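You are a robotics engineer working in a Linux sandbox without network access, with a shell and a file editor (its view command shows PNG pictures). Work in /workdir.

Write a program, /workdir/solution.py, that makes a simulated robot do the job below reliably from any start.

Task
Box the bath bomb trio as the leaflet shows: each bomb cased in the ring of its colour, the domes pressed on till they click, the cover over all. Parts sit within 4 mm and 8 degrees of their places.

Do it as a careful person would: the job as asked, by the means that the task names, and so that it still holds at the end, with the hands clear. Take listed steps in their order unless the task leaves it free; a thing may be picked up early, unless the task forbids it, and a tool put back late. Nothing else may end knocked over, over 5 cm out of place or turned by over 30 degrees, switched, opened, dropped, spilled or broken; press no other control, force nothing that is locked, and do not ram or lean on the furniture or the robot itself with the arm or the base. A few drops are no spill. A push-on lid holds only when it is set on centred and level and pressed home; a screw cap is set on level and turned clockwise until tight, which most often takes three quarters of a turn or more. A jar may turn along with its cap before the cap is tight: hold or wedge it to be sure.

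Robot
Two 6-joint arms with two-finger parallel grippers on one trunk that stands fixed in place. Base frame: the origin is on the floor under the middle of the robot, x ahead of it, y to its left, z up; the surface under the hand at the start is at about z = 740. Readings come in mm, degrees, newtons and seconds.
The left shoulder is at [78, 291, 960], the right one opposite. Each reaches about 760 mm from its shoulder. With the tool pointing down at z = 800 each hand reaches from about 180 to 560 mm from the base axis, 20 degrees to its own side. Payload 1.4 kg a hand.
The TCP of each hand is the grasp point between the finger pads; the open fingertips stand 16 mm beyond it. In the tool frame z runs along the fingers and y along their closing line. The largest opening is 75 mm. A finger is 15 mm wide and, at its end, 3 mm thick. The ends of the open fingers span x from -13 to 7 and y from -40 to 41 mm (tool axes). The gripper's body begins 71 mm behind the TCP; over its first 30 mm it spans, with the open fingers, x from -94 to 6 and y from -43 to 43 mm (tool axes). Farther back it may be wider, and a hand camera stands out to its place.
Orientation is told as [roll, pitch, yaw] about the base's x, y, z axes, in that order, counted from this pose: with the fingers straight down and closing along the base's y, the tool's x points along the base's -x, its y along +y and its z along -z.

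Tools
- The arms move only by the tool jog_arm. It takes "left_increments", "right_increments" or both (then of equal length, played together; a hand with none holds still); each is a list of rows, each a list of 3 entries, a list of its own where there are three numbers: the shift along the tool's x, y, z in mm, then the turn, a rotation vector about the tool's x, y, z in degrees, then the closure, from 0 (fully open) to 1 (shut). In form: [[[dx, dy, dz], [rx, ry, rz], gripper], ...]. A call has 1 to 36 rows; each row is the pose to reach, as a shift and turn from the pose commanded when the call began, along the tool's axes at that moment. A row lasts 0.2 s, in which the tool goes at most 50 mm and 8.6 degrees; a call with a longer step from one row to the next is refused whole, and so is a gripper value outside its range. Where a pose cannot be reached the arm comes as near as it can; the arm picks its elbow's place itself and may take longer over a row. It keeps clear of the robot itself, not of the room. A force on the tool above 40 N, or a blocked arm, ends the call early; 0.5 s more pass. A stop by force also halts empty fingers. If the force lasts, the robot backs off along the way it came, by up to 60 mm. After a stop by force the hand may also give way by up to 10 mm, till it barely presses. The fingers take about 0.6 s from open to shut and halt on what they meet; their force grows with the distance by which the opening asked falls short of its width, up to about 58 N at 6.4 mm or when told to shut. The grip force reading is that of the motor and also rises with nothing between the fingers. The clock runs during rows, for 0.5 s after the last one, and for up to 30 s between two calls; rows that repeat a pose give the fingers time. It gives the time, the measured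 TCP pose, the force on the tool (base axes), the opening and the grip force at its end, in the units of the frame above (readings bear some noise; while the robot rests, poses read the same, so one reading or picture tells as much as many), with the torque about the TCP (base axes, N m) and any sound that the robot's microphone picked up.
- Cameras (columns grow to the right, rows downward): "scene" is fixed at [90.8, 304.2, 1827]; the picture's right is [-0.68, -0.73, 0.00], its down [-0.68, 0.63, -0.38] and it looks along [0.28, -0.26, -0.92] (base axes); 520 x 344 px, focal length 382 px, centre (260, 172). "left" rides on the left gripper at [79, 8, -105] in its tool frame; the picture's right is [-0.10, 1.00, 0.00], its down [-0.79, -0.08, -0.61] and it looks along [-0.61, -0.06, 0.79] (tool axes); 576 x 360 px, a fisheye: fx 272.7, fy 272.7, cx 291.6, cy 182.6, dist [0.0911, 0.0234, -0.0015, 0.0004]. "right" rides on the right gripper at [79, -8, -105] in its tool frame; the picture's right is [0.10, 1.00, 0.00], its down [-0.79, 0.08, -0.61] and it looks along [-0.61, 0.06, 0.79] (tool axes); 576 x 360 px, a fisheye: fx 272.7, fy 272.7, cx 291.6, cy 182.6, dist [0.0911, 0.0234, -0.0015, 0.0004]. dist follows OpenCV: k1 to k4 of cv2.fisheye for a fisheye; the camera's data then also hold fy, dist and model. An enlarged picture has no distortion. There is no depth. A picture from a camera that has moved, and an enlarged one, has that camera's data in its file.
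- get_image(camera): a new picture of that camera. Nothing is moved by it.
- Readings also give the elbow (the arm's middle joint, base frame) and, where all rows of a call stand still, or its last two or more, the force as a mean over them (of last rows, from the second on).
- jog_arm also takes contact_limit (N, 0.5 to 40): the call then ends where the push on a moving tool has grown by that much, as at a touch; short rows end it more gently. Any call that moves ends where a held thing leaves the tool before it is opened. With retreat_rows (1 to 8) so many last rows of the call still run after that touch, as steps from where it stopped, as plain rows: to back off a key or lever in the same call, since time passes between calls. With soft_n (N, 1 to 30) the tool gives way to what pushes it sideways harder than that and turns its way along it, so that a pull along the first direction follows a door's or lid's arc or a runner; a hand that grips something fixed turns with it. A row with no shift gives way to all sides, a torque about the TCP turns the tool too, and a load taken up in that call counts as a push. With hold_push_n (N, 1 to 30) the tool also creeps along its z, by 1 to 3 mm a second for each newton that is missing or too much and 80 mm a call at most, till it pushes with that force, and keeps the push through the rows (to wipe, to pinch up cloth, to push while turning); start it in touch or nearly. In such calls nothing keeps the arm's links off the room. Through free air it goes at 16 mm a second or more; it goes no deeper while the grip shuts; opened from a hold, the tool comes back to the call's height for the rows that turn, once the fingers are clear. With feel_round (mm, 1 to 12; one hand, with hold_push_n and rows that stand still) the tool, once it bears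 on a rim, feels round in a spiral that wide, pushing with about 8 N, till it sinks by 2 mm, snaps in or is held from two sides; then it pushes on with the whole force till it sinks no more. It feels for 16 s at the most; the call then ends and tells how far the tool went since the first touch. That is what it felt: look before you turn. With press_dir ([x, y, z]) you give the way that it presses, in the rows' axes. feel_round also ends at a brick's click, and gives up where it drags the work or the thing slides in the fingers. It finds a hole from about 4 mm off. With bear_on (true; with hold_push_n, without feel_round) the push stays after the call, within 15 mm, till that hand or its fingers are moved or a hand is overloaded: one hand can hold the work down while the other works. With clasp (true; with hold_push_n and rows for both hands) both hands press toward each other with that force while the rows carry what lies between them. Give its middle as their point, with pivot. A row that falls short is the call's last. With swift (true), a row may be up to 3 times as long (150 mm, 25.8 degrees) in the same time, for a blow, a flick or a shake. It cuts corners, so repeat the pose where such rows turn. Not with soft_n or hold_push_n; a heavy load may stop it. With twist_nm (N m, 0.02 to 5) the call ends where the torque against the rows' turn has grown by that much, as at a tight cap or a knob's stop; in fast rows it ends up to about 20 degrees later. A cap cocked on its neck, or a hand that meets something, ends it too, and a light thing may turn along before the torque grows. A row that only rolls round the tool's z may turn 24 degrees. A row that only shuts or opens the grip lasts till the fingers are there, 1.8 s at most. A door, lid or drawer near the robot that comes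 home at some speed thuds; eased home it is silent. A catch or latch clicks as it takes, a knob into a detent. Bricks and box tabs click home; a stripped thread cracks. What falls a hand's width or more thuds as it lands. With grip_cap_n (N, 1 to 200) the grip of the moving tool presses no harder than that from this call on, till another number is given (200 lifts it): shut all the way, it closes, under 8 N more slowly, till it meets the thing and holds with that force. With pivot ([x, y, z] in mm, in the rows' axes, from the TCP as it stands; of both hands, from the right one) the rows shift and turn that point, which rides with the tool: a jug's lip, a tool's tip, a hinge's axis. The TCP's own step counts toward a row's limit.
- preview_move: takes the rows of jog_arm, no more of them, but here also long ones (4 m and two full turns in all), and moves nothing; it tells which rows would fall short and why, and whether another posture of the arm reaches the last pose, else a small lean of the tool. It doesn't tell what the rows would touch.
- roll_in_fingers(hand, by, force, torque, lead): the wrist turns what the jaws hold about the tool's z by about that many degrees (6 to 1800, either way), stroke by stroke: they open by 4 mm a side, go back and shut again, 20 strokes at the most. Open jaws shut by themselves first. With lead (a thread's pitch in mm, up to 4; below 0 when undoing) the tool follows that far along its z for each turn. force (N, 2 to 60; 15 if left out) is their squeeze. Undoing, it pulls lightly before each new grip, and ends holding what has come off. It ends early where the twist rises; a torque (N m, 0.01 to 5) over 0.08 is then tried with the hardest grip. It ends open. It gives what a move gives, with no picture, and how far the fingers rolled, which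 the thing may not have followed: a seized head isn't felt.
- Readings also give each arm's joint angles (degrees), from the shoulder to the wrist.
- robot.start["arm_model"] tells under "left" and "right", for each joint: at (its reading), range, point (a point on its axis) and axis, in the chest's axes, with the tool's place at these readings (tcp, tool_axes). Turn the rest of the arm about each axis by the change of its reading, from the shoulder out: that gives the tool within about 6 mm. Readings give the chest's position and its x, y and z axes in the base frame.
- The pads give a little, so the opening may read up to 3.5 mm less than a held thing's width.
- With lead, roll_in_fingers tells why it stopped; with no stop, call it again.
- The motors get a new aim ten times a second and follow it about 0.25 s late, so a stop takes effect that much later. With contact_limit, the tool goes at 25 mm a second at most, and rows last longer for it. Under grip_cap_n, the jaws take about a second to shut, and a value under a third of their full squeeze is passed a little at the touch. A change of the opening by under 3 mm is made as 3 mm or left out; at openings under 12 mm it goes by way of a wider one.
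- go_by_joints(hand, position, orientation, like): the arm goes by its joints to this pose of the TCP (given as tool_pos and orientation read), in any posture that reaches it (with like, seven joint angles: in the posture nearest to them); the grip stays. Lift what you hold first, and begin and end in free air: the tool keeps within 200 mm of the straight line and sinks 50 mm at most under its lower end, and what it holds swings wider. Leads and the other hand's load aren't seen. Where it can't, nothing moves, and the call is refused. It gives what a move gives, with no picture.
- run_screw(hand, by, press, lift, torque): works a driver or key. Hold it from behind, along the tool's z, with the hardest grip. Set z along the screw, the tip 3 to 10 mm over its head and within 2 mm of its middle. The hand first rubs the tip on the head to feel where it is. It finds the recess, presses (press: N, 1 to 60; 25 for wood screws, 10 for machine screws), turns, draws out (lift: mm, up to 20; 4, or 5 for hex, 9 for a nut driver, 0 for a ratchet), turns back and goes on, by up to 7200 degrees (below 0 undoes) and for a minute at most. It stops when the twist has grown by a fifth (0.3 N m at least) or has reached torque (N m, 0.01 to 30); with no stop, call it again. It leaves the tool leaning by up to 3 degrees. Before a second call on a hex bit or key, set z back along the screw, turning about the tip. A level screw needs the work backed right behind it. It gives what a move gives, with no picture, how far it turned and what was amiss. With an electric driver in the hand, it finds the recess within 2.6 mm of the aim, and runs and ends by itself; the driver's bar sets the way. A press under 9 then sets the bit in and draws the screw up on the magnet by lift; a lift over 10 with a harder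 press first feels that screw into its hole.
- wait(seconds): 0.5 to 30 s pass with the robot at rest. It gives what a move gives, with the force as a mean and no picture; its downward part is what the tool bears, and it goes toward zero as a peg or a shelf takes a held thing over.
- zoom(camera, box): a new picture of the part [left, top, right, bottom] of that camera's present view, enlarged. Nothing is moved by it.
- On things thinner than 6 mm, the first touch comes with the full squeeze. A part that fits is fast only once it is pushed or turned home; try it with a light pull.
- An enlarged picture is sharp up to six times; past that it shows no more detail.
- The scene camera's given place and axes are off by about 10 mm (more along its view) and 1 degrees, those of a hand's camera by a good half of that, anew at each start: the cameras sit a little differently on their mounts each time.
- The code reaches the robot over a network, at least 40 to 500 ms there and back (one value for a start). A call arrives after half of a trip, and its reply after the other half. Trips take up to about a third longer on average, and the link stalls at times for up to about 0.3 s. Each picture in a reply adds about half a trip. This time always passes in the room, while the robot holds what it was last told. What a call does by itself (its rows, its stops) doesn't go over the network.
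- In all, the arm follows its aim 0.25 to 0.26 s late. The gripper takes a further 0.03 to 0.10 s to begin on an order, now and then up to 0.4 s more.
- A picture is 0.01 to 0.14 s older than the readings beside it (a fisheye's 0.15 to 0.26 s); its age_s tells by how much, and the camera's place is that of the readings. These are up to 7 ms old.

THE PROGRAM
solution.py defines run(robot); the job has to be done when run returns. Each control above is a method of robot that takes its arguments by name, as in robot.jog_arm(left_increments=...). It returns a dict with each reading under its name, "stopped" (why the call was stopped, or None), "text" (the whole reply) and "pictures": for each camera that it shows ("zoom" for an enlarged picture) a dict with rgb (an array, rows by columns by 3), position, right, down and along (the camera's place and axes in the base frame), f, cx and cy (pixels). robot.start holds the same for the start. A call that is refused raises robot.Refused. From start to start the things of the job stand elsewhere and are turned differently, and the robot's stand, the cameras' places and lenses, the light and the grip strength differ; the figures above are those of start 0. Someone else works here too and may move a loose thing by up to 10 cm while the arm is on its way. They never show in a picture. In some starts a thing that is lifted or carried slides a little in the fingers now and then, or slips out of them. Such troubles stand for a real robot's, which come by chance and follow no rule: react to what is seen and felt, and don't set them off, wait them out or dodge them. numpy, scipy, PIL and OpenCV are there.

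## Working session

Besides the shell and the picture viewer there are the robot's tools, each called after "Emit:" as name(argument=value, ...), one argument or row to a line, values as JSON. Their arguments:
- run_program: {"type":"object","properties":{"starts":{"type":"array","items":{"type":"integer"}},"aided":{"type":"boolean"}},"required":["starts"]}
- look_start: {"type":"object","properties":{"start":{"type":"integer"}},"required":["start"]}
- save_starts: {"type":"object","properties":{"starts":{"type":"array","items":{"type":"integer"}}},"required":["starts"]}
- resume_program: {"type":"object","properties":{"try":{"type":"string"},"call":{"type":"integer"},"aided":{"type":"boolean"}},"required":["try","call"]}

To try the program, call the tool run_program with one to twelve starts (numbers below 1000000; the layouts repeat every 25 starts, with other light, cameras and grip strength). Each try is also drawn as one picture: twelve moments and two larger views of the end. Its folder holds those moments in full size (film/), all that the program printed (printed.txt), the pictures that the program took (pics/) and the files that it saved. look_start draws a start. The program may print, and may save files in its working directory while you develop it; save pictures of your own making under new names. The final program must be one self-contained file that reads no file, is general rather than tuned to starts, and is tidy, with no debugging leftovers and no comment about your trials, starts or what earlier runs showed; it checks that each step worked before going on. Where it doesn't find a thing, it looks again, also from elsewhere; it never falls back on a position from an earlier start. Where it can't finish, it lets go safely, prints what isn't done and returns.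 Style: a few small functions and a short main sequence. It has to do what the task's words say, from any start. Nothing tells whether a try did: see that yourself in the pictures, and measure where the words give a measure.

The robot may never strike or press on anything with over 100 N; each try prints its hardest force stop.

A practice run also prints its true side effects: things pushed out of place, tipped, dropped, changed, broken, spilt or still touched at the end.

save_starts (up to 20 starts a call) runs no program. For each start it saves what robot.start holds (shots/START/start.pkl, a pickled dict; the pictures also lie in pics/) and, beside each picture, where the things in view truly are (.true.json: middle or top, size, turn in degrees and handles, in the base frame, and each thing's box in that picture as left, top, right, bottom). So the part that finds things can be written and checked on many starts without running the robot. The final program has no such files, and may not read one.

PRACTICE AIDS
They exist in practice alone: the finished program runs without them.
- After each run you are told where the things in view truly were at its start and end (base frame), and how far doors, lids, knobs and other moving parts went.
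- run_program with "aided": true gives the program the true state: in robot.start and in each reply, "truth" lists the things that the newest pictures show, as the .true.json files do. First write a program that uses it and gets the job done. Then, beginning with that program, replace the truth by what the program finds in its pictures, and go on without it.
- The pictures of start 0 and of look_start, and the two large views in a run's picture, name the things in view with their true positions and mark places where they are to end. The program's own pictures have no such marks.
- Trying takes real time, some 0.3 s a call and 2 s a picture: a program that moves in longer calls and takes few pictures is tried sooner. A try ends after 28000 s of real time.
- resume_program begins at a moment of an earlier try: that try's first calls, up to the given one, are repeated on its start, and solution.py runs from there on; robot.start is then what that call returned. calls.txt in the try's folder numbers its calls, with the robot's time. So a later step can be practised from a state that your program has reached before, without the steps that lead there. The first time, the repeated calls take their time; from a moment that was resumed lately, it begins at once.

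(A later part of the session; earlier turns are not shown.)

View /workdir/runs/028_start5/film.png

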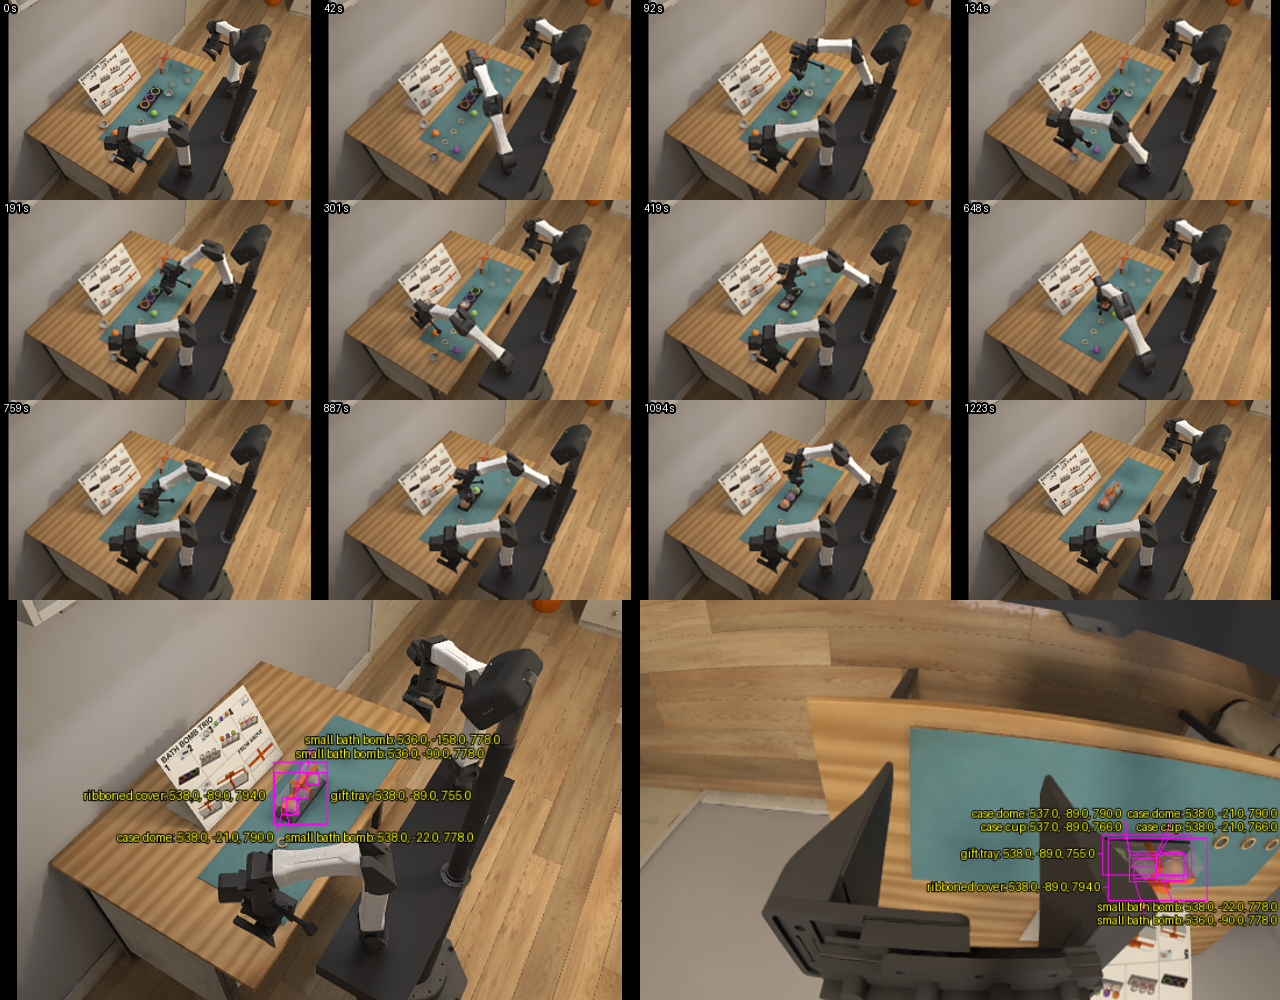

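```bash
cd /workdir && wc -l src/*.py && cat src/a_geom.py src/b_view.py
```

```text
  128 src/a_geom.py
  139 src/b_view.py
  201 src/c_things.py
  299 src/d_arm.py
  462 src/e_job.py
 1229 total
"""Box the bath bomb trio: cups into the rings, bombs by colour, domes pressed on, cover over all.

Lengths are in mm and angles in degrees. A pose is a 4 x 4 matrix. The arms' readings are
corrected by sightings of the tray, and every grasp and placement is steered by the hand's camera.
"""
from collections import Counter
from contextlib import suppress
from dataclasses import dataclass
from itertools import product

import cv2
import numpy as np
from scipy.ndimage import distance_transform_edt, map_coordinates, maximum_filter
from scipy.spatial import cKDTree
from scipy.spatial.transform import Rotation

SIDE = {"left": 1, "right": -1}
MAT, TRAY_TOP = 746.0, 764.0
RINGS = {"orange": -68.0, "purple": 0.0, "green": 68.0}


# ---------------------------------------------------------------- geometry

def pose(place=(0, 0, 0), turn=(0, 0, 0)):
    """The pose with this place and this rotation vector."""
    matrix = np.eye(4)
    matrix[:3, :3] = cv2.Rodrigues(np.radians(np.array(turn, float)))[0]
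    matrix[:3, 3] = place
    return matrix


def spin(axis, angle):
    return pose(turn=np.eye(3)["xyz".index(axis)] * angle)


def inverse(matrix):
    return np.linalg.inv(matrix)


def apply(matrix, points):
    return np.asarray(points, float) @ matrix[:3, :3].T + matrix[:3, 3]


def twist(matrix):
    """Place and rotation vector of a pose, as six numbers."""
    return np.r_[matrix[:3, 3], np.degrees(cv2.Rodrigues(matrix[:3, :3].copy())[0].ravel())]


def heading(vector):
    return np.degrees(np.arctan2(vector[1], vector[0]))


def norm(vectors):
    return np.linalg.norm(vectors, axis=-1)


def raised(place, height):
    return pose((0, 0, height)) @ place


def turned(place, yaw):
    """The pose turned about its own z axis, till its x axis points toward this heading."""
    return place @ spin("z", heading(spin("z", yaw)[:3, 0] @ place[:3, :3]))


def levelled(place, height):
    return pose((*place[:2, 3], height), (0, 0, heading(place[:, 0])))


def tilt(place):
    return np.degrees(np.arccos(min(place[2, 2], 1)))


def grid(*axes):
    return np.stack(np.meshgrid(*axes, indexing="ij"), -1)


def circle(radius, height=0.0, count=60):
    """Points and tangents of a level circle; a negative radius runs the other way round."""
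    angle = np.linspace(0, 2 * np.pi, count, endpoint=False)
    cos, sin = np.cos(angle), np.sin(angle)
    points = np.c_[abs(radius) * cos, abs(radius) * sin, np.full(count, height)]
    return np.stack([points, points + np.sign(radius) * np.c_[-sin, cos, 0 * cos]], 1)


def segment(start, end, pitch=2.0):
    """Points and tangents of a straight edge, short of its ends."""
    length = norm(np.subtract(end, start))
    along = np.subtract(end, start) / length
    points = start + along * np.arange(2, length - 1.9, pitch)[:, None]
    return np.stack([points, points + along], 1)


def slope_of(function, at, step=1e-3):
    base = function(at)
    return np.stack([(function(at + nudge) - base) / step for nudge in step * np.eye(len(at))], -1)


DOWN = spin("y", 180)
JOINT_LOW = np.array([-144, -84, 24, -84, 6, -114.0])
JOINT_HIGH = np.array([169, 114, 171, 84, 174, 114.0])


def forward(side, q):
    """The tool's pose, from the shoulder, at the joint angles q."""
    return (spin("z", -side * q[0]) @ pose((20, 0, 0), (0, q[1], 0)) @ pose((0, 0, 264), (0, q[2], 0))
            @ pose((-60, 0, 245), (0, q[3], 0)) @ pose((0, 0, 74.1), (-side * (q[4] - 90), 0, 0))
            @ spin("z", -side * q[5]) @ pose((44, 0, 166.2)))


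def backward(side, tool):
    """The joint angles for a pose from the shoulder, or None beyond the arm's length."""
    wrist = apply(tool, (-44, 0, -166.2))
    swing = heading(wrist)
    local = spin("z", -swing) @ tool
    pitch = np.arctan2(local[0, 2], local[2, 2]) % (2 * np.pi)
    yaw, roll = -np.arcsin(local[1, 2]), np.arctan2(local[1, 0], local[1, 1])
    out, up = norm(wrist[:2]) - 20 - 74.1 * np.sin(pitch), wrist[2] - 74.1 * np.cos(pitch)
    upper, fore = 264.0, np.hypot(60, 245)
    cosine = (out ** 2 + up ** 2 - upper ** 2 - fore ** 2) / (2 * upper * fore)
    if abs(cosine) > 1:
        return None
    bend = np.arccos(cosine)
    shoulder = np.arctan2(out, up) - np.arctan2(fore * np.sin(bend), upper + fore * cosine)
    elbow = bend + np.arctan2(60, 245)
    angles = np.degrees([shoulder, elbow, pitch - shoulder - elbow, -side * yaw, -side * roll])
    return np.r_[-side * swing, angles + (0, 0, 0, 90, 0)]


# ---------------------------------------------------------------- pictures

TABLE = grid(np.arange(130.0, 800, 2), np.arange(-700.0, 700, 2))    # the places that are searched
STEP = np.sign(np.arange(-7.0, 8))[None] * np.hanning(17)[1:-1] / 3.5


def camera_pose(picture):
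    left, _, right = np.linalg.svd(np.array([picture["right"], picture["down"], picture["along"]], float).T)
    matrix = pose(picture["position"])
    matrix[:3, :3] = left @ right
    return matrix


def sample(image, pixels):
    """The image between its pixels; not a number outside it."""
    return cv2.remap(image, pixels.clip(-9, 9999).astype(np.float32), None, cv2.INTER_LINEAR,
                     borderValue=(np.nan,) * 3)


class View:
    """A picture with the pose of the camera that took it."""

    def __init__(self, picture, camera):
        self.lens, self.camera = picture, camera
        self.image = cv2.GaussianBlur(picture["rgb"].astype(np.float32), (0, 0), 0.7) + 8

    @property
    def eye(self):
        return self.camera[:3, 3]

    def project(self, points):
        local = (np.asarray(points, float) - self.eye) @ self.camera[:3, :3]
        lens = self.lens
        if lens.get("model") == "fisheye":
            off_axis = norm(local[..., :2]) + 1e-9
            angle = np.arctan2(off_axis, local[..., 2])
            scale = angle * np.polyval([*lens["dist"][::-1], 1], angle ** 2) / off_axis
        else:
            scale = 1 / np.maximum(local[..., 2], 1.0)
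        return local[..., :2] * scale[..., None] * lens["f"] + (lens["cx"] - 0.5, lens["cy"] - 0.5)

    def hide(self, points):
        """Blank out what lies behind the convex body with these corners."""
        between = (points[:, None] + points[None]).reshape(-1, 3) / 2
        hull = cv2.convexHull(self.project(between).clip(-5000, 5000).astype(np.int32))
        cv2.fillConvexPoly(self.image, hull, (np.nan,) * 3)

    def from_above(self, height):
        """The logarithm of the picture as it would lie on a level plane over the table."""
        return np.log(sample(self.image, self.project(np.dstack([TABLE, np.full(TABLE.shape[:2], height)]))))

    def slide(self, point, height):
        """The point at this height that looks the same from here."""
        return self.eye + (point - self.eye) * (height - self.eye[2]) / (point[2] - self.eye[2])

    def across(self, curve):
        """A curve's pixels, a step of 1 mm to its left, and the steps that shifts along x, y and z make."""
        pixels = self.project(curve)
        tangent = pixels[:, 1] - pixels[:, 0]
        shifts = self.project(curve[:, :1] + np.eye(3)) - pixels[:, :1]
        scale = np.sqrt((shifts ** 2).sum((1, 2)) / 2) / (norm(tangent) + 1e-9)
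        return pixels[:, :1], (tangent[:, ::-1] * (1, -1) * scale[:, None])[:, None], shifts

    def likeness(self, curve, colours, offsets):
        """How well the curve lies on edges when it is shifted by each of these offsets."""
        pixels, left, shifts = self.across(curve)
        pixels = pixels + offsets @ shifts
        rise = np.log(sample(self.image, pixels + 1.1 * left) / sample(self.image, pixels - 1.1 * left))
        return np.nan_to_num(strength_of(rise, colours)).clip(0, 0.7).mean(0)

    def edges(self, curve, colours, reach):
        """Look across a curve for the step whose colour is stronger on its left.

        Gives each point's way to the step in mm, the step's strength, and how a shift of the
        point shortens that way."""
        pixels, left, shifts = self.across(curve)
        pitch = max(0.1, 0.3 / np.median(norm(left)))
        steps = np.arange(-int(reach / pitch) - 8, int(reach / pitch) + 9) * pitch
        profile = sample(self.image, pixels + left * steps[:, None])
        light = np.nan_to_num(profile, nan=100).mean((1, 2), keepdims=True)
        hue_only = abs(colours.sum(1))[:, None, None] < 1e-6
        rise = cv2.filter2D(np.where(hue_only, np.log(profile), profile / light), -1, STEP)[:, 7:-7]
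        rise = strength_of(rise, colours)
        seen = np.isfinite(rise[:, rise.shape[1] // 2])
        rise = np.nan_to_num(rise)
        best = (rise * (1 - 0.4 * (steps[7:-7] / reach) ** 2)).argmax(1).clip(1, rise.shape[1] - 2)
        before, peak, after = (rise[np.arange(len(best)), best + k] for k in (-1, 0, 1))
        fraction = ((before - after) / np.minimum(2 * (before + after - 2 * peak), -1e-6)).clip(-1, 1)
        return (steps[7 + best] + fraction * pitch, np.where(seen, peak, np.nan),
                (shifts * left).sum(2) / (norm(left) ** 2 + 1e-9))


def strength_of(rise, colours):
    return (rise * colours[:, None, :3]).sum(2) + norm(rise) * colours[:, 3:]


def traced(view, outline, place):
    """The curve of a thing's outline as the view would show it, and the colour of each point's edge."""
    parts = outline(apply(inverse(place), view.eye))
    return (apply(place, np.concatenate([points for points, _ in parts])),
            np.concatenate([np.tile(colour, (len(points), 1)) for points, colour in parts]))


def fit(view, outline, start, freedom, reaches):
    """Move an outline onto the view's edges; gives the share of it that lies on an edge, and its pose."""
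    place = start
    stiffness = np.diag(1 / np.square(freedom))
    for reach in reaches:
        curve, colours = traced(view, outline, place)
        way, strength, pull = view.edges(curve, colours, reach)
        design = np.c_[pull, np.radians(np.cross(curve[:, 0] - place[:3, 3], pull))]
        so_far = np.r_[place[:3, 3] - start[:3, 3], twist(place @ inverse(start))[3:]]
        step = np.zeros(6)
        for slack in reach * np.array([1, 0.6, 0.4, 0.25, 0.2, 0.2]):
            weight = np.nan_to_num(strength).clip(0, 1) / (1 + ((way - design @ step) / slack) ** 2) ** 2 / slack ** 2
            step = np.linalg.solve(design.T * weight @ design + stiffness,
                                   design.T * weight @ way - stiffness @ so_far)
        place = pose(place[:3, 3] + step[:3], step[3:]) @ pose(-place[:3, 3]) @ place
    seen = np.isfinite(strength)
    good = (strength[seen] > 0.4) & (abs(way - design @ step)[seen] < 0.45)
    return good.sum() / max(seen.sum(), 50), place


def locate(view, outline, guess, freedom, spread):
    """The best fit of an outline from the likeliest places within so many mm of a guess."""
    sight = guess[:3, 3] - view.eye
    axes = np.linalg.svd(sight[None])[2]
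    aside = np.arange(-spread, spread + 0.1, 1.5)
    depths = 0.035 * norm(sight) * np.arange(-9, 10)
    offsets = grid(depths[abs(depths) <= spread], aside, aside).reshape(-1, 3) @ axes
    curve, colours = traced(view, outline, guess)
    likeness = view.likeness(curve[::3], colours[::3], offsets)
    fits = [fit(view, outline, guess, freedom, (4, 2.5, 1.5, 1, 1))]
    while len(fits) < 5 and max(score for score, _ in fits) < 0.9:
        offset = offsets[likeness.argmax()]
        likeness[norm(offsets - offset) < 3] = 0
        fits.append(fit(view, outline, pose(offset) @ guess, freedom, (2 + len(fits) % 2 * 4, 4, 2.5, 1.5, 1, 1)))
    return max(fits, key=lambda found: found[0])
```

```bash
cd /workdir && cat src/c_things.py
```

```text
# ---------------------------------------------------------------- the things

# What marks an edge: the weights of a step in red, green and blue, and of a step of any kind.
BRIGHT = np.array([0.7, 0.7, 0.7, 0])
ANY = np.array([0, 0, 0, 2.5])
GOLD = np.array([1.5, 1.5, -3, 0])
RIBBON = np.array([2.4, -0.7, -1.7, 0])
HUES = {"orange": np.array([2.5, -1, -1.5, 0]), "purple": np.array([1.5, -3, 1.5, 0]),
        "green": np.array([-0.5, 2.5, -2, 0])}
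# The logarithms of red over green and of green over blue.
TINTS = {"orange": (0.43, 0.75), "purple": (0.32, -0.36), "green": (-0.19, 0.6), "orange bomb": (0.54, 1.05),
         "purple bomb": (0.35, -0.45), "green bomb": (-0.2, 0.7), "ribbon": (0.85, 1.1), "mat": (-0.27, 0.05)}


def facing(curve, eye, limit):
    """The part of a level circle on the eye's side; with the eye mirrored, the far part."""
    return curve[curve[:, 0, :2] @ eye[:2] > limit * norm(curve[0, 0, :2]) * norm(eye[:2])]


def tray_outline(eye, bright=BRIGHT):
    parts = [(circle(radius) + (offset, 0, 0), bright) for offset in RINGS.values() for radius in (32.15, -24.75)]
    for turn, out, half in ((0, 104, 36), (90, 36, 104), (180, 104, 36), (270, 36, 104)):
        beyond = apply(spin("z", -turn), eye)[0] - out
        ledge, depth = (5, -18) if beyond > 5 else (5, -12) if -beyond < eye[2] * 5 / 12 else (0, 0)
        edge = segment((out + ledge, -half, depth), (out + ledge, half, depth), 4)
        parts.append((apply(spin("z", turn), edge), -1.5 * bright))
    return parts


def veiled_tray_outline(eye):
    """The tray's outline through the cover, which dims its edges."""
    return tray_outline(eye, 2.5 * BRIGHT)


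def cup_outline(eye):
    return [(facing(circle(25.7, 0, 90), -eye, 0.3), ANY), (circle(-23.4, 0, 90), BRIGHT + ANY / 2),
            (facing(circle(25.7, 0, 45), eye, 0.3), ANY * 1.5)]


def silhouette(radius, eye):
    """The edge of a ball round the origin, as an eye sees it."""
    share = radius / norm(eye)
    toward = spin("z", heading(eye)) @ spin("y", np.degrees(np.arccos(eye[2] / norm(eye))))
    return apply(toward, circle(radius * np.sqrt(1 - share ** 2), radius * share, 90))


def dome_outline(eye):
    top = silhouette(29.6, eye - (0, 0, 4.5))
    return [(facing(circle(29.8, 0.7, 120), eye, 0.2), GOLD), (facing(circle(-29.6, 5.6, 120), eye, 0.2), GOLD),
            (facing(circle(29.7, 6, 60), -eye, 0.2), GOLD * 2), (top[top[:, 0, 2] > 2] + (0, 0, 4.5), ANY * 1.5)]


def bomb_outline(colour):
    return lambda eye: [(silhouette(22.45, eye), HUES[colour])]


def cover_outline(eye):
    edges = []
    for turn, end, first in ((0, 107.8, 45), (180, 107.8, 45), (90, 40, 18), (270, 40, 18)):
        corners = [(first, -7.85, 62), (end, -7.85, 62), (end, 7.85, 62), (first, 7.85, 62)]
        if apply(spin("z", -turn), eye)[0] > end + 15:
            corners[2:2] = [(end, -7.85, -1.2), (end, 7.85, -1.2)]
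        edges += [apply(spin("z", turn), segment(*ends)) for ends in zip(corners, corners[1:])]
    return [(edge, RIBBON) for edge in edges]


def lathed(*profile):
    return np.concatenate([circle(radius, height, 20)[:, 0] for radius, height in profile])


def block(length, width, low, high):
    axes = [np.linspace(a, b, int((b - a) / 9) + 2) for a, b in ((-length, length), (-width, width), (low, high))]
    return grid(*axes).reshape(-1, 3)


@dataclass
class Kind:
    """What the things of one kind look like and how they are handled. Heights are those of the origin."""
    outline: object
    body: np.ndarray    # points that fill out its shape
    freedom: tuple      # how far a fit may shift and turn it
    rest: float         # over the mat, when it stands there
    seat: float         # over the tray's top, when it is in its place
    stops: tuple        # over its seat, where the hand looks on the way down
    entry: float        # over its seat, where it first meets what holds it
    release: float      # over its seat, where the fingers open
    pinch: float        # the grip's height over the origin
    widths: dict        # the opening that it fills, by the turn of the grip


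ROUND, BALL, BOX = (10, 10, 10, 6, 6, 0.1), (10, 10, 10, 0.01, 0.01, 0.01), (12, 12, 12, 4, 4, 5)
TRAY_BODY = block(109, 41, -18, 0)
BOMB_BODY = lathed((8, -22), (19, -14), (23.5, 0), (21, 10), (15, 18), (6, 23))
KINDS = {
    "cup": Kind(cup_outline, lathed((14, -28), (25, -16), (28, -8), (28, 1)), ROUND,
                28, 16, (50, 20, 7), 3, 1, -4, {0: 52}),
    "dome": Kind(dome_outline, lathed((31, -1), (31, 8), (27, 18), (20, 27), (8, 34)), ROUND,
                 0, 11, (50, 22, 9), 5, 1, 9.5, {0: 57}),
    "cover": Kind(cover_outline, np.r_[block(108, 40, 0, 62), block(36, 10, 62, 84)], BOX,
                  0, -12, (75, 60, 30, 16), 12, -3, 72, {0: 20, 90: 71}),
    **{f"{colour} bomb": Kind(bomb_outline(colour), BOMB_BODY, BALL, 22.5, 14, (45, 16), 12.5, 12.5, 1, {0: 44})
       for colour in RINGS},
}


@dataclass(eq=False)
class Thing:
    name: str
    place: np.ndarray
    clicked: bool = False
    missed: int = 0    # looks in a row that didn't show it

    @property
    def kind(self):
        return KINDS[self.name]

    @property
    def body(self):
        return apply(self.place, self.kind.body)


# ---------------------------------------------------------------- finding things from above

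NEAR = grid(np.arange(-120, 121, 2), np.arange(-120, 121, 2)) @ (1, 1j)    # a filter's places, as complex numbers


def tint(above, name, spread=0.16):
    """How well each pixel has this tint, from 0 to 1."""
    red, green, blue = np.moveaxis(above, -1, 0)
    red_green, green_blue = TINTS[name]
    return np.exp(-((red - green - red_green) ** 2 + (green - blue - green_blue) ** 2 / 4) / (2 * spread ** 2))


def mean_over(image, weights):
    """The weighted mean round each pixel; what isn't seen counts as nothing."""
    return cv2.filter2D(np.nan_to_num(image), -1, weights / abs(weights).sum(), borderType=cv2.BORDER_CONSTANT)


def band(inner, outer):
    return (abs(NEAR) >= inner) & (abs(NEAR) <= outer)


def peaks(scores, least):
    """The cells that score best in their neighbourhood, the best first."""
    cells = np.argwhere((scores == maximum_filter(scores, 25)) & (scores > least))
    return sorted(map(tuple, cells), key=lambda cell: -scores[cell])


def spot_tray(view):
    """The likeliest pose of three coloured rings in a row, or None."""
    above = view.from_above(TRAY_TOP)
    bright = (above.mean(2) - 4.1).clip(0, 0.4) / 0.4
    rings = {}
    for colour in RINGS:
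        coloured = tint(above, colour) * bright
        rings[colour] = np.max([mean_over(coloured, band(25 * size, 31 * size)) - mean_over(coloured, band(0, 21 * size))
                                - mean_over(coloured, band(35 * size, 41 * size)) for size in (0.88, 1, 1.13)], 0)
    best, found = 0.0, None
    arms = np.concatenate([circle(radius / 2, count=120)[:, 0, :2] for radius in range(58, 80, 2)])
    for cell in peaks(rings["purple"], 0.05):
        scores = rings["purple"][cell] + sum(map_coordinates(rings[colour], (cell + way * arms).T, order=1)
                                             for colour, way in (("green", 1), ("orange", -1)))
        if scores.max() > best:
            best, arm = scores.max(), arms[scores.argmax()]
            sight = np.r_[TABLE[cell], TRAY_TOP] - view.eye
            found = pose(view.eye + sight * 34 / norm(arm), (0, 0, heading(arm)))
    return found


def spot_bombs(view):
    above = view.from_above(MAT + 22)
    for colour in RINGS:
        coloured = tint(above, f"{colour} bomb", 0.18)
        for cell in peaks(mean_over(coloured, band(0, 20)) - mean_over(coloured, band(36, 46)), 0.4)[:2]:
            yield [Thing(f"{colour} bomb", pose((*TABLE[cell], MAT + 22)))]


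def spot_cases(view):
    """Round things, each as a cup and as a dome."""
    above = view.from_above(MAT + 15)
    slopes = np.nan_to_num(cv2.Sobel(above, -1, 0, 1) + 1j * cv2.Sobel(above, -1, 1, 0)) / 8
    grain = (slopes ** 2).sum(2) / ((abs(slopes) ** 2).sum(2) + 0.03 ** 2)
    radial = band(22, 33) * np.exp(2j * np.angle(NEAR))
    for cell in peaks(mean_over(grain.real, radial.real) + mean_over(grain.imag, radial.imag), 0.6)[:12]:
        point = np.r_[TABLE[cell], MAT + 15]
        yield [Thing(name, pose(view.slide(point, MAT + KINDS[name].rest))) for name in ("cup", "dome")]


def spot_covers(view):
    ribbon = tint(view.from_above(MAT + 62), "ribbon", 0.2)
    scores = []
    for yaw in range(0, 180, 5):
        local = NEAR * np.exp(-1j * np.radians(yaw))
        along, aside = abs(local.real), abs(local.imag)
        cross = (along < 108) & (aside < 8) | (along < 8) & (aside < 40)
        beside = (along > 14) & (along < 130) & (aside > 14) & (aside < 40) | (along > 114) & (aside < 14)
        scores.append(mean_over(ribbon, cross / cross.sum() - beside / beside.sum()) * 2)
    for cell in peaks(np.max(scores, 0), 0.3)[:2]:
        yield [Thing("cover", pose((*TABLE[cell], MAT), (0, 0, 5 * np.argmax(scores, 0)[cell])))]
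```

```bash
cd /workdir && cat src/d_arm.py
```

```text
# ---------------------------------------------------------------- the arms

SAG = np.array([0, -0.2, -0.2, 0, 0, 0])    # a joint's aim, less its angle, where nothing pulls at it
STIFFNESS = np.array([1.4, 1.4, 1.4, 0.175, 0.175, 0.175])    # of the joints, in N m a degree
PINCH = pose((1, 0, 10))                    # where the pads grip, in the tool's frame
TIPS = pose((5, 0, 16))                     # where the fingertips press
FINGER = np.array([[(x, y, z) for x in (7.5, back) for y in (-0.5, thick)]
                   for back, thick, z in ((-7.5, 3.5, 16.5), (-32, 7.5, -10), (-94, 27, -48))])
CAMERA = grid((67, 91), (-20, 20), (-117, -93)).reshape(-1, 3)
# The robot keeps these balls on its hand (middle, radius) out of the box that ends at TRUNK.
BALLS = np.array([(8, 42, -12, 15), (8, -42, -12, 15), (-54, 24, -118, 50), (-54, -24, -118, 50), (70, 0, -160, 15)])
TRUNK = (160, 440, 900)


class Trouble(Exception):
    """A step didn't go as it should."""


class TrayLost(Trouble):
    """The tray isn't where it was."""


def leaning(lean):
    """The tool's pose from its pinch, with the fingers leaning forward and closing sideways."""
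    return spin("y", 180 - lean) @ inverse(PINCH)


def finger_parts(opening):
    """The corners of the fingers' convex parts, in the tool's frame."""
    return [(FINGER[k:k + 2].reshape(-1, 3) + (0, opening / 2, 0)) * (1, side, 1) for side in (1, -1) for k in (0, 1)]


def hand_points(opening):
    return np.concatenate([CAMERA, *(np.linspace(part[:4], part[4:], 6).reshape(-1, 3) for part in finger_parts(opening))])


def friction(q):
    """How far each joint's aim must lead it before it moves; the shoulder's grows with its load."""
    upper, fore, hand = np.sin(np.radians(np.cumsum(q[1:4]) - (0, 14, 0)))
    return np.array([0.55, 0.55 + 0.97 * upper + 0.63 * fore + 0.22 * hand, 1.03, 1.28, 1.2, 0.88])


class Arm:
    """One arm: its corrected kinematics, its moves and its camera."""

    def __init__(self, robot, name):
        self.robot, self.name, self.side = robot, name, SIDE[name]
        self.shoulder = pose((60, 300 * self.side, 960))
        self.errors = np.zeros(12)    # of the arm's base (shift, turn) and of its six joints
        self.doubt = np.diag(np.square([30, 30, 20, 2.5, 2.5, 4, 0.1, 3, 3, 3, 3, 3.0]))
        self.drag = np.zeros((2, 6))    # each joint's friction beyond the usual, turning back and turning on
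        self.lens = robot.start["pictures"][name]
        self.closure, self.heard, self.aim = 0.0, "", None
        self.read(robot.start)
        self.mount = inverse(self.aim_for(self.q)) @ camera_pose(self.lens)

    def read(self, reply):
        self.reply, self.opening = reply, reply[self.name + "_opening"]
        self.heard += str(reply.get("heard") or "")
        told = pose(reply[self.name + "_tool_pos"])
        told[:3, :3] = Rotation.from_euler("xyz", reply[self.name + "_orientation"], degrees=True).as_matrix()
        self.q = backward(self.side, inverse(self.shoulder) @ told @ DOWN)

    def call(self, control, **arguments):
        try:
            return getattr(self.robot, control)(**arguments)
        except self.robot.Refused as refusal:
            raise Trouble(f"refused: {refusal}") from None

    def aim_for(self, q):
        return self.shoulder @ forward(self.side, q)

    def tool_at(self, q, errors):
        return self.shoulder @ pose(errors[:3], errors[3:6]) @ forward(self.side, q + errors[6:])

    @property
    def tool(self):
        return self.tool_at(self.q, self.errors)

    @property
    def pinch(self):
        return (self.tool @ PINCH)[:3, 3]

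    def bearing(self, place):
        return heading(place[:3, 3] - self.shoulder[:3, 3])

    def joints_for(self, tool):
        """The joint readings at which the tool truly has this pose, or None out of reach."""
        q = backward(self.side, inverse(self.shoulder @ pose(self.errors[:3], self.errors[3:6])) @ tool)
        if q is None:
            return None
        q = q - self.errors[6:]
        return q if (q > JOINT_LOW).all() and (q < JOINT_HIGH).all() else None

    def strain(self, tool):
        """A cost that grows toward the arm's full stretch and toward the trunk, and is infinite there."""
        q = self.joints_for(tool)
        if q is None or not 34 < q[2] < 150:
            return np.inf
        room = (norm((abs(apply(self.aim_for(q), BALLS[:, :3])) - TRUNK).clip(0)) - BALLS[:, 3]).min()
        return (max(52 - q[2], 0) / 12) ** 2 + (max(40 - room, 0) / 12) ** 2 if room > 10 else np.inf

    def within_reach(self, tool):
        """The pose, with the fingers leaning as much farther out as the arm needs to get there."""
        radial = pose(tool[:3, 3], (0, 0, self.bearing(tool)))
        tools = (radial @ spin("y", -lean) @ inverse(radial) @ tool for lean in range(0, 30, 2))
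        return next((leant for leant in tools if self.joints_for(leant) is not None), tool)

    def calibrate(self, seen, known):
        """Correct the arm's errors by a thing of known pose that its camera has just seen."""
        held = inverse(self.tool) @ seen

        def miss(errors):
            return twist(inverse(known) @ self.tool_at(self.q, errors) @ held)

        self.doubt += np.diag(np.square([0.4, 0.4, 0.4, 0.03, 0.03, 0.03, 0, 0.03, 0.03, 0.05, 0.05, 0.05]))
        before = self.errors
        for _ in range(3):
            slope = slope_of(miss, self.errors)
            spread = slope @ self.doubt @ slope.T + np.diag(np.square([1, 1, 1, 0.5, 0.4, 0.3]))
            gain = self.doubt @ slope.T @ np.linalg.inv(spread)
            self.errors = before - gain @ (miss(self.errors) + slope @ (before - self.errors))
        self.doubt -= gain @ slope @ self.doubt
        return self.tool @ held

    def take_aim(self):
        """Give the robot a known aim, from which the rows of later calls count."""
        aim = self.aim_for(self.q + SAG)
        turn = Rotation.from_matrix((aim @ DOWN)[:3, :3]).as_euler("xyz", degrees=True)
        self.read(self.call("go_by_joints", hand=self.name, position=aim[:3, 3].tolist(), orientation=turn.tolist(),
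                            like=self.reply[self.name + "_joint angles"]))
        self.aim = aim

    def jog(self, steps, **options):
        rows = [[step[:3].tolist(), step[3:].tolist(), self.closure] for step in steps]
        self.read(self.call("jog_arm", **{self.name + "_increments": rows}, **options))
        if self.reply["stopped"]:
            self.aim = None
            raise Trouble(self.reply["stopped"])

    def play(self, aims):
        """Send joint aims, one a row, with more rows wherever a step would be too long."""
        if self.aim is None:
            self.take_aim()
        poses, last = [], self.aim
        for aim in map(self.aim_for, aims):
            step = twist(inverse(last) @ aim)
            count = int(max(norm(step[:3]) / 48, norm(step[3:]) / 8.2)) + 1
            poses += [last @ pose(*np.split(step * (k + 1) / count, 2)) for k in range(count)]
            last = aim
        for first in range(0, len(poses), 36):
            part = poses[first:first + 36]
            self.jog([twist(inverse(self.aim) @ aim) for aim in part])
            self.aim = part[-1]

    def path(self, goal, speed):
        """Joint angles, one a row, along a straight way that bends round the shoulder."""
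        start, end = (forward(self.side, q)[:3, 3] for q in (self.q, goal))
        nearest = min(norm(start[:2]), norm(end[:2]), 300)
        count = int(max(norm(end - start) / speed * 7.5, abs(goal - self.q).max() / 4.5)) + 1
        for share in 0.5 - 0.5 * np.cos(np.pi * np.arange(1, count + 1) / count):
            q, point = self.q + share * (goal - self.q), start + share * (end - start)
            point[:2] *= max(1, nearest / norm(point[:2]))
            tool = forward(self.side, q)
            tool = spin("z", heading(point) - heading(tool[:, 3])) @ tool
            tool[:3, 3] = point
            straight = backward(self.side, tool)
            yield q if straight is None else straight

    def follow(self, way):
        """Go through these joint angles, each joint's aim leading it by its friction, and come to rest."""
        way = np.array([self.q, *way])
        lead, aims = (way[-1] - self.q).clip(-0.1, 0.1) * 10, []
        for before, q in zip(way, way[1:]):
            lead = (lead + 10 * (q - before)).clip(-1, 1)
            aims.append(q + SAG + (friction(q) + np.where(lead < 0, *self.drag)) * lead)
        rest = way[-1] + SAG
        self.play([aims[0] - way[1] + way[0], *aims, aims[-1], aims[-1], (aims[-1] + rest) / 2, rest])

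    def move(self, tool, speed=180):
        goal = self.joints_for(tool)
        if goal is None:
            raise Trouble(f"the {self.name} hand can't reach there")
        if abs(self.q - goal).max() > 0.3:
            self.follow(self.path(goal, speed))
        if abs(self.q - goal).max() > 5:
            self.aim = None
            raise Trouble(f"the {self.name} arm fell short")

    def rise(self, height, speed=90):
        self.move(self.within_reach(raised(self.tool, height)), speed)

    def miss(self, q, held, goal):
        """How far a pose that rides with the tool is from its goal: along x, y and z, and in heading."""
        place = self.tool_at(q, self.errors) @ held
        return np.r_[place[:3, 3] - goal[:3, 3], twist(place @ inverse(goal))[5]]

    def nudge(self, step):
        """Turn joints by a little, and learn their friction from how far they went."""
        wanted = self.q + step
        self.follow([wanted])
        short = ((wanted - self.q) * np.sign(step)).clip(-0.4, 0.4)
        self.drag = (self.drag + 0.6 * short * np.array([step < 0, step > 0])).clip(-0.6, 0.6)

    def settle(self, held, goal, height=0.0, across=0.7, turn=5.0):
        """Bring what rides with the tool so high over its goal that the shoulder alone can lower it there.

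        Joints stick and slip, so as few are moved as will do. Tells whether any had to."""
        self.aim = None
        for count in range(6):
            off, slope = self.miss(self.q, held, goal), slope_of(lambda q: self.miss(q, held, goal), self.q)
            off -= slope[:, 1] / slope[2, 1] * (height + np.clip(off[2] - height, -1.2, 1.2) * (height > 0))
            wrong = np.array([*[norm(off[:2]) > across] * 2, abs(off[2]) > 1.2, abs(off[3]) > turn])
            if not wrong.any():
                break
            axes = wrong | (True, True, False, False)
            joints = np.array([3, 4, 1, 5])[axes]
            step = np.zeros(6)
            step[joints] = -np.linalg.lstsq(slope[axes][:, joints], off[axes], rcond=None)[0].clip(-2, 2)
            self.nudge(step * (abs(step) > 0.1))
        return count > 0

    def sink(self, held, goal, depth):
        """Lower what rides with the tool to this depth under its goal, by the shoulder alone.

        Tells whether it got there."""
        slope = slope_of(lambda q: self.miss(q, held, goal), self.q)
        for extra in (1.5, 3.5, 5.5):
            step = np.eye(6)[1] * (-depth - extra - self.miss(self.q, held, goal)[2]) / slope[2, 1]
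            self.follow([self.q + step / 2, self.q + step])
            if self.miss(self.q, held, goal)[2] < 1.8 - depth:
                return True
        return False

    def grip(self, opening):
        self.closure = float(1 - min(opening, 75) / 75)
        self.jog([np.zeros(6)], grip_cap_n=15)

    def press(self, goal):
        """Push straight down with the fingertips, harder and harder till something clicks. Tells whether it did."""
        self.take_aim()
        q, self.heard = self.q, ""
        levers = slope_of(lambda q: self.miss(q, TIPS, goal), q)[2] * 0.0573    # in m
        for force in (6, 12, 17, 21, 25, 29):
            lead = -force * levers / STIFFNESS
            self.play([q + SAG + lead + friction(q) * lead.clip(-1, 1)] * 3)
            if self.heard or norm(self.miss(self.q, TIPS, goal)[:3]) > 8:
                break
        self.play([q + SAG + lead / 2, q + SAG])
        return bool(self.heard)

    def look(self, points=None):
        """A view from the hand, enlarged to these points, with the fingers blanked out."""
        camera = self.tool @ self.mount
        if points is None:
            picture = self.call("get_image", camera=self.name)["pictures"][self.name]
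        else:
            pixels = View(self.lens, camera).project(points).clip(0, (576, 360))
            half = np.clip(np.ptp(pixels, axis=0).max() / 2, 48, 180)
            middle = ((pixels.min(0) + pixels.max(0)) / 2).clip(half, (576 - half, 360 - half))
            box = np.r_[middle - half, middle + half].round().astype(int).tolist()
            picture = self.call("zoom", camera=self.name, box=box)["pictures"]["zoom"]
        view = View(picture, camera)
        for part in finger_parts(self.opening):
            view.hide(apply(self.tool, part))
        return view

    def find_mount(self, views):
        """Correct the camera's place on the hand by where it shows the open fingertips."""
        view = View(self.lens, self.mount)
        brightest = np.max([other.lens["rgb"].max(2) for other in views], 0).astype(np.float32)
        tips, seen = np.array([(7, -39, 16.0), (7, 39, 16.0)]), []
        for tip in tips:
            pixel = view.project(tip)
            along = pixel - view.project(tip + (0, np.sign(tip[1]) * 2, -20))
            along /= norm(along)
            patch = pixel + grid(np.arange(-48, 30, 0.2), np.arange(-30, 30, 0.2)) @ (along, along[::-1] * (-1, 1))
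            shade = sample(brightest, patch)
            dark, light = np.percentile(shade[:40], 10), np.median(shade[250:])
            finger = cv2.morphologyEx(np.uint8(shade < dark + min((light - dark) / 2, 30)), cv2.MORPH_OPEN,
                                      np.ones((15, 15)))
            labels = cv2.connectedComponents(finger)[1]
            rows, columns = np.nonzero(labels == np.bincount(labels[:30][finger[:30] > 0], minlength=1).argmax())
            seen.append(patch[rows.max(), round(columns[rows > rows.max() - 20].mean())])

        def shifted(change):
            return self.mount @ pose(change[:3], (0, 0, change[3]))

        def miss(change):
            view.camera = shifted(change)
            return (view.project(tips) - seen).ravel()

        change = np.zeros(4)
        for _ in range(4):
            change -= np.linalg.solve(slope_of(miss, change), miss(change))
        if norm(change[:3]) < 25 and abs(change[3]) < 3:
            self.mount = shifted(change)
```

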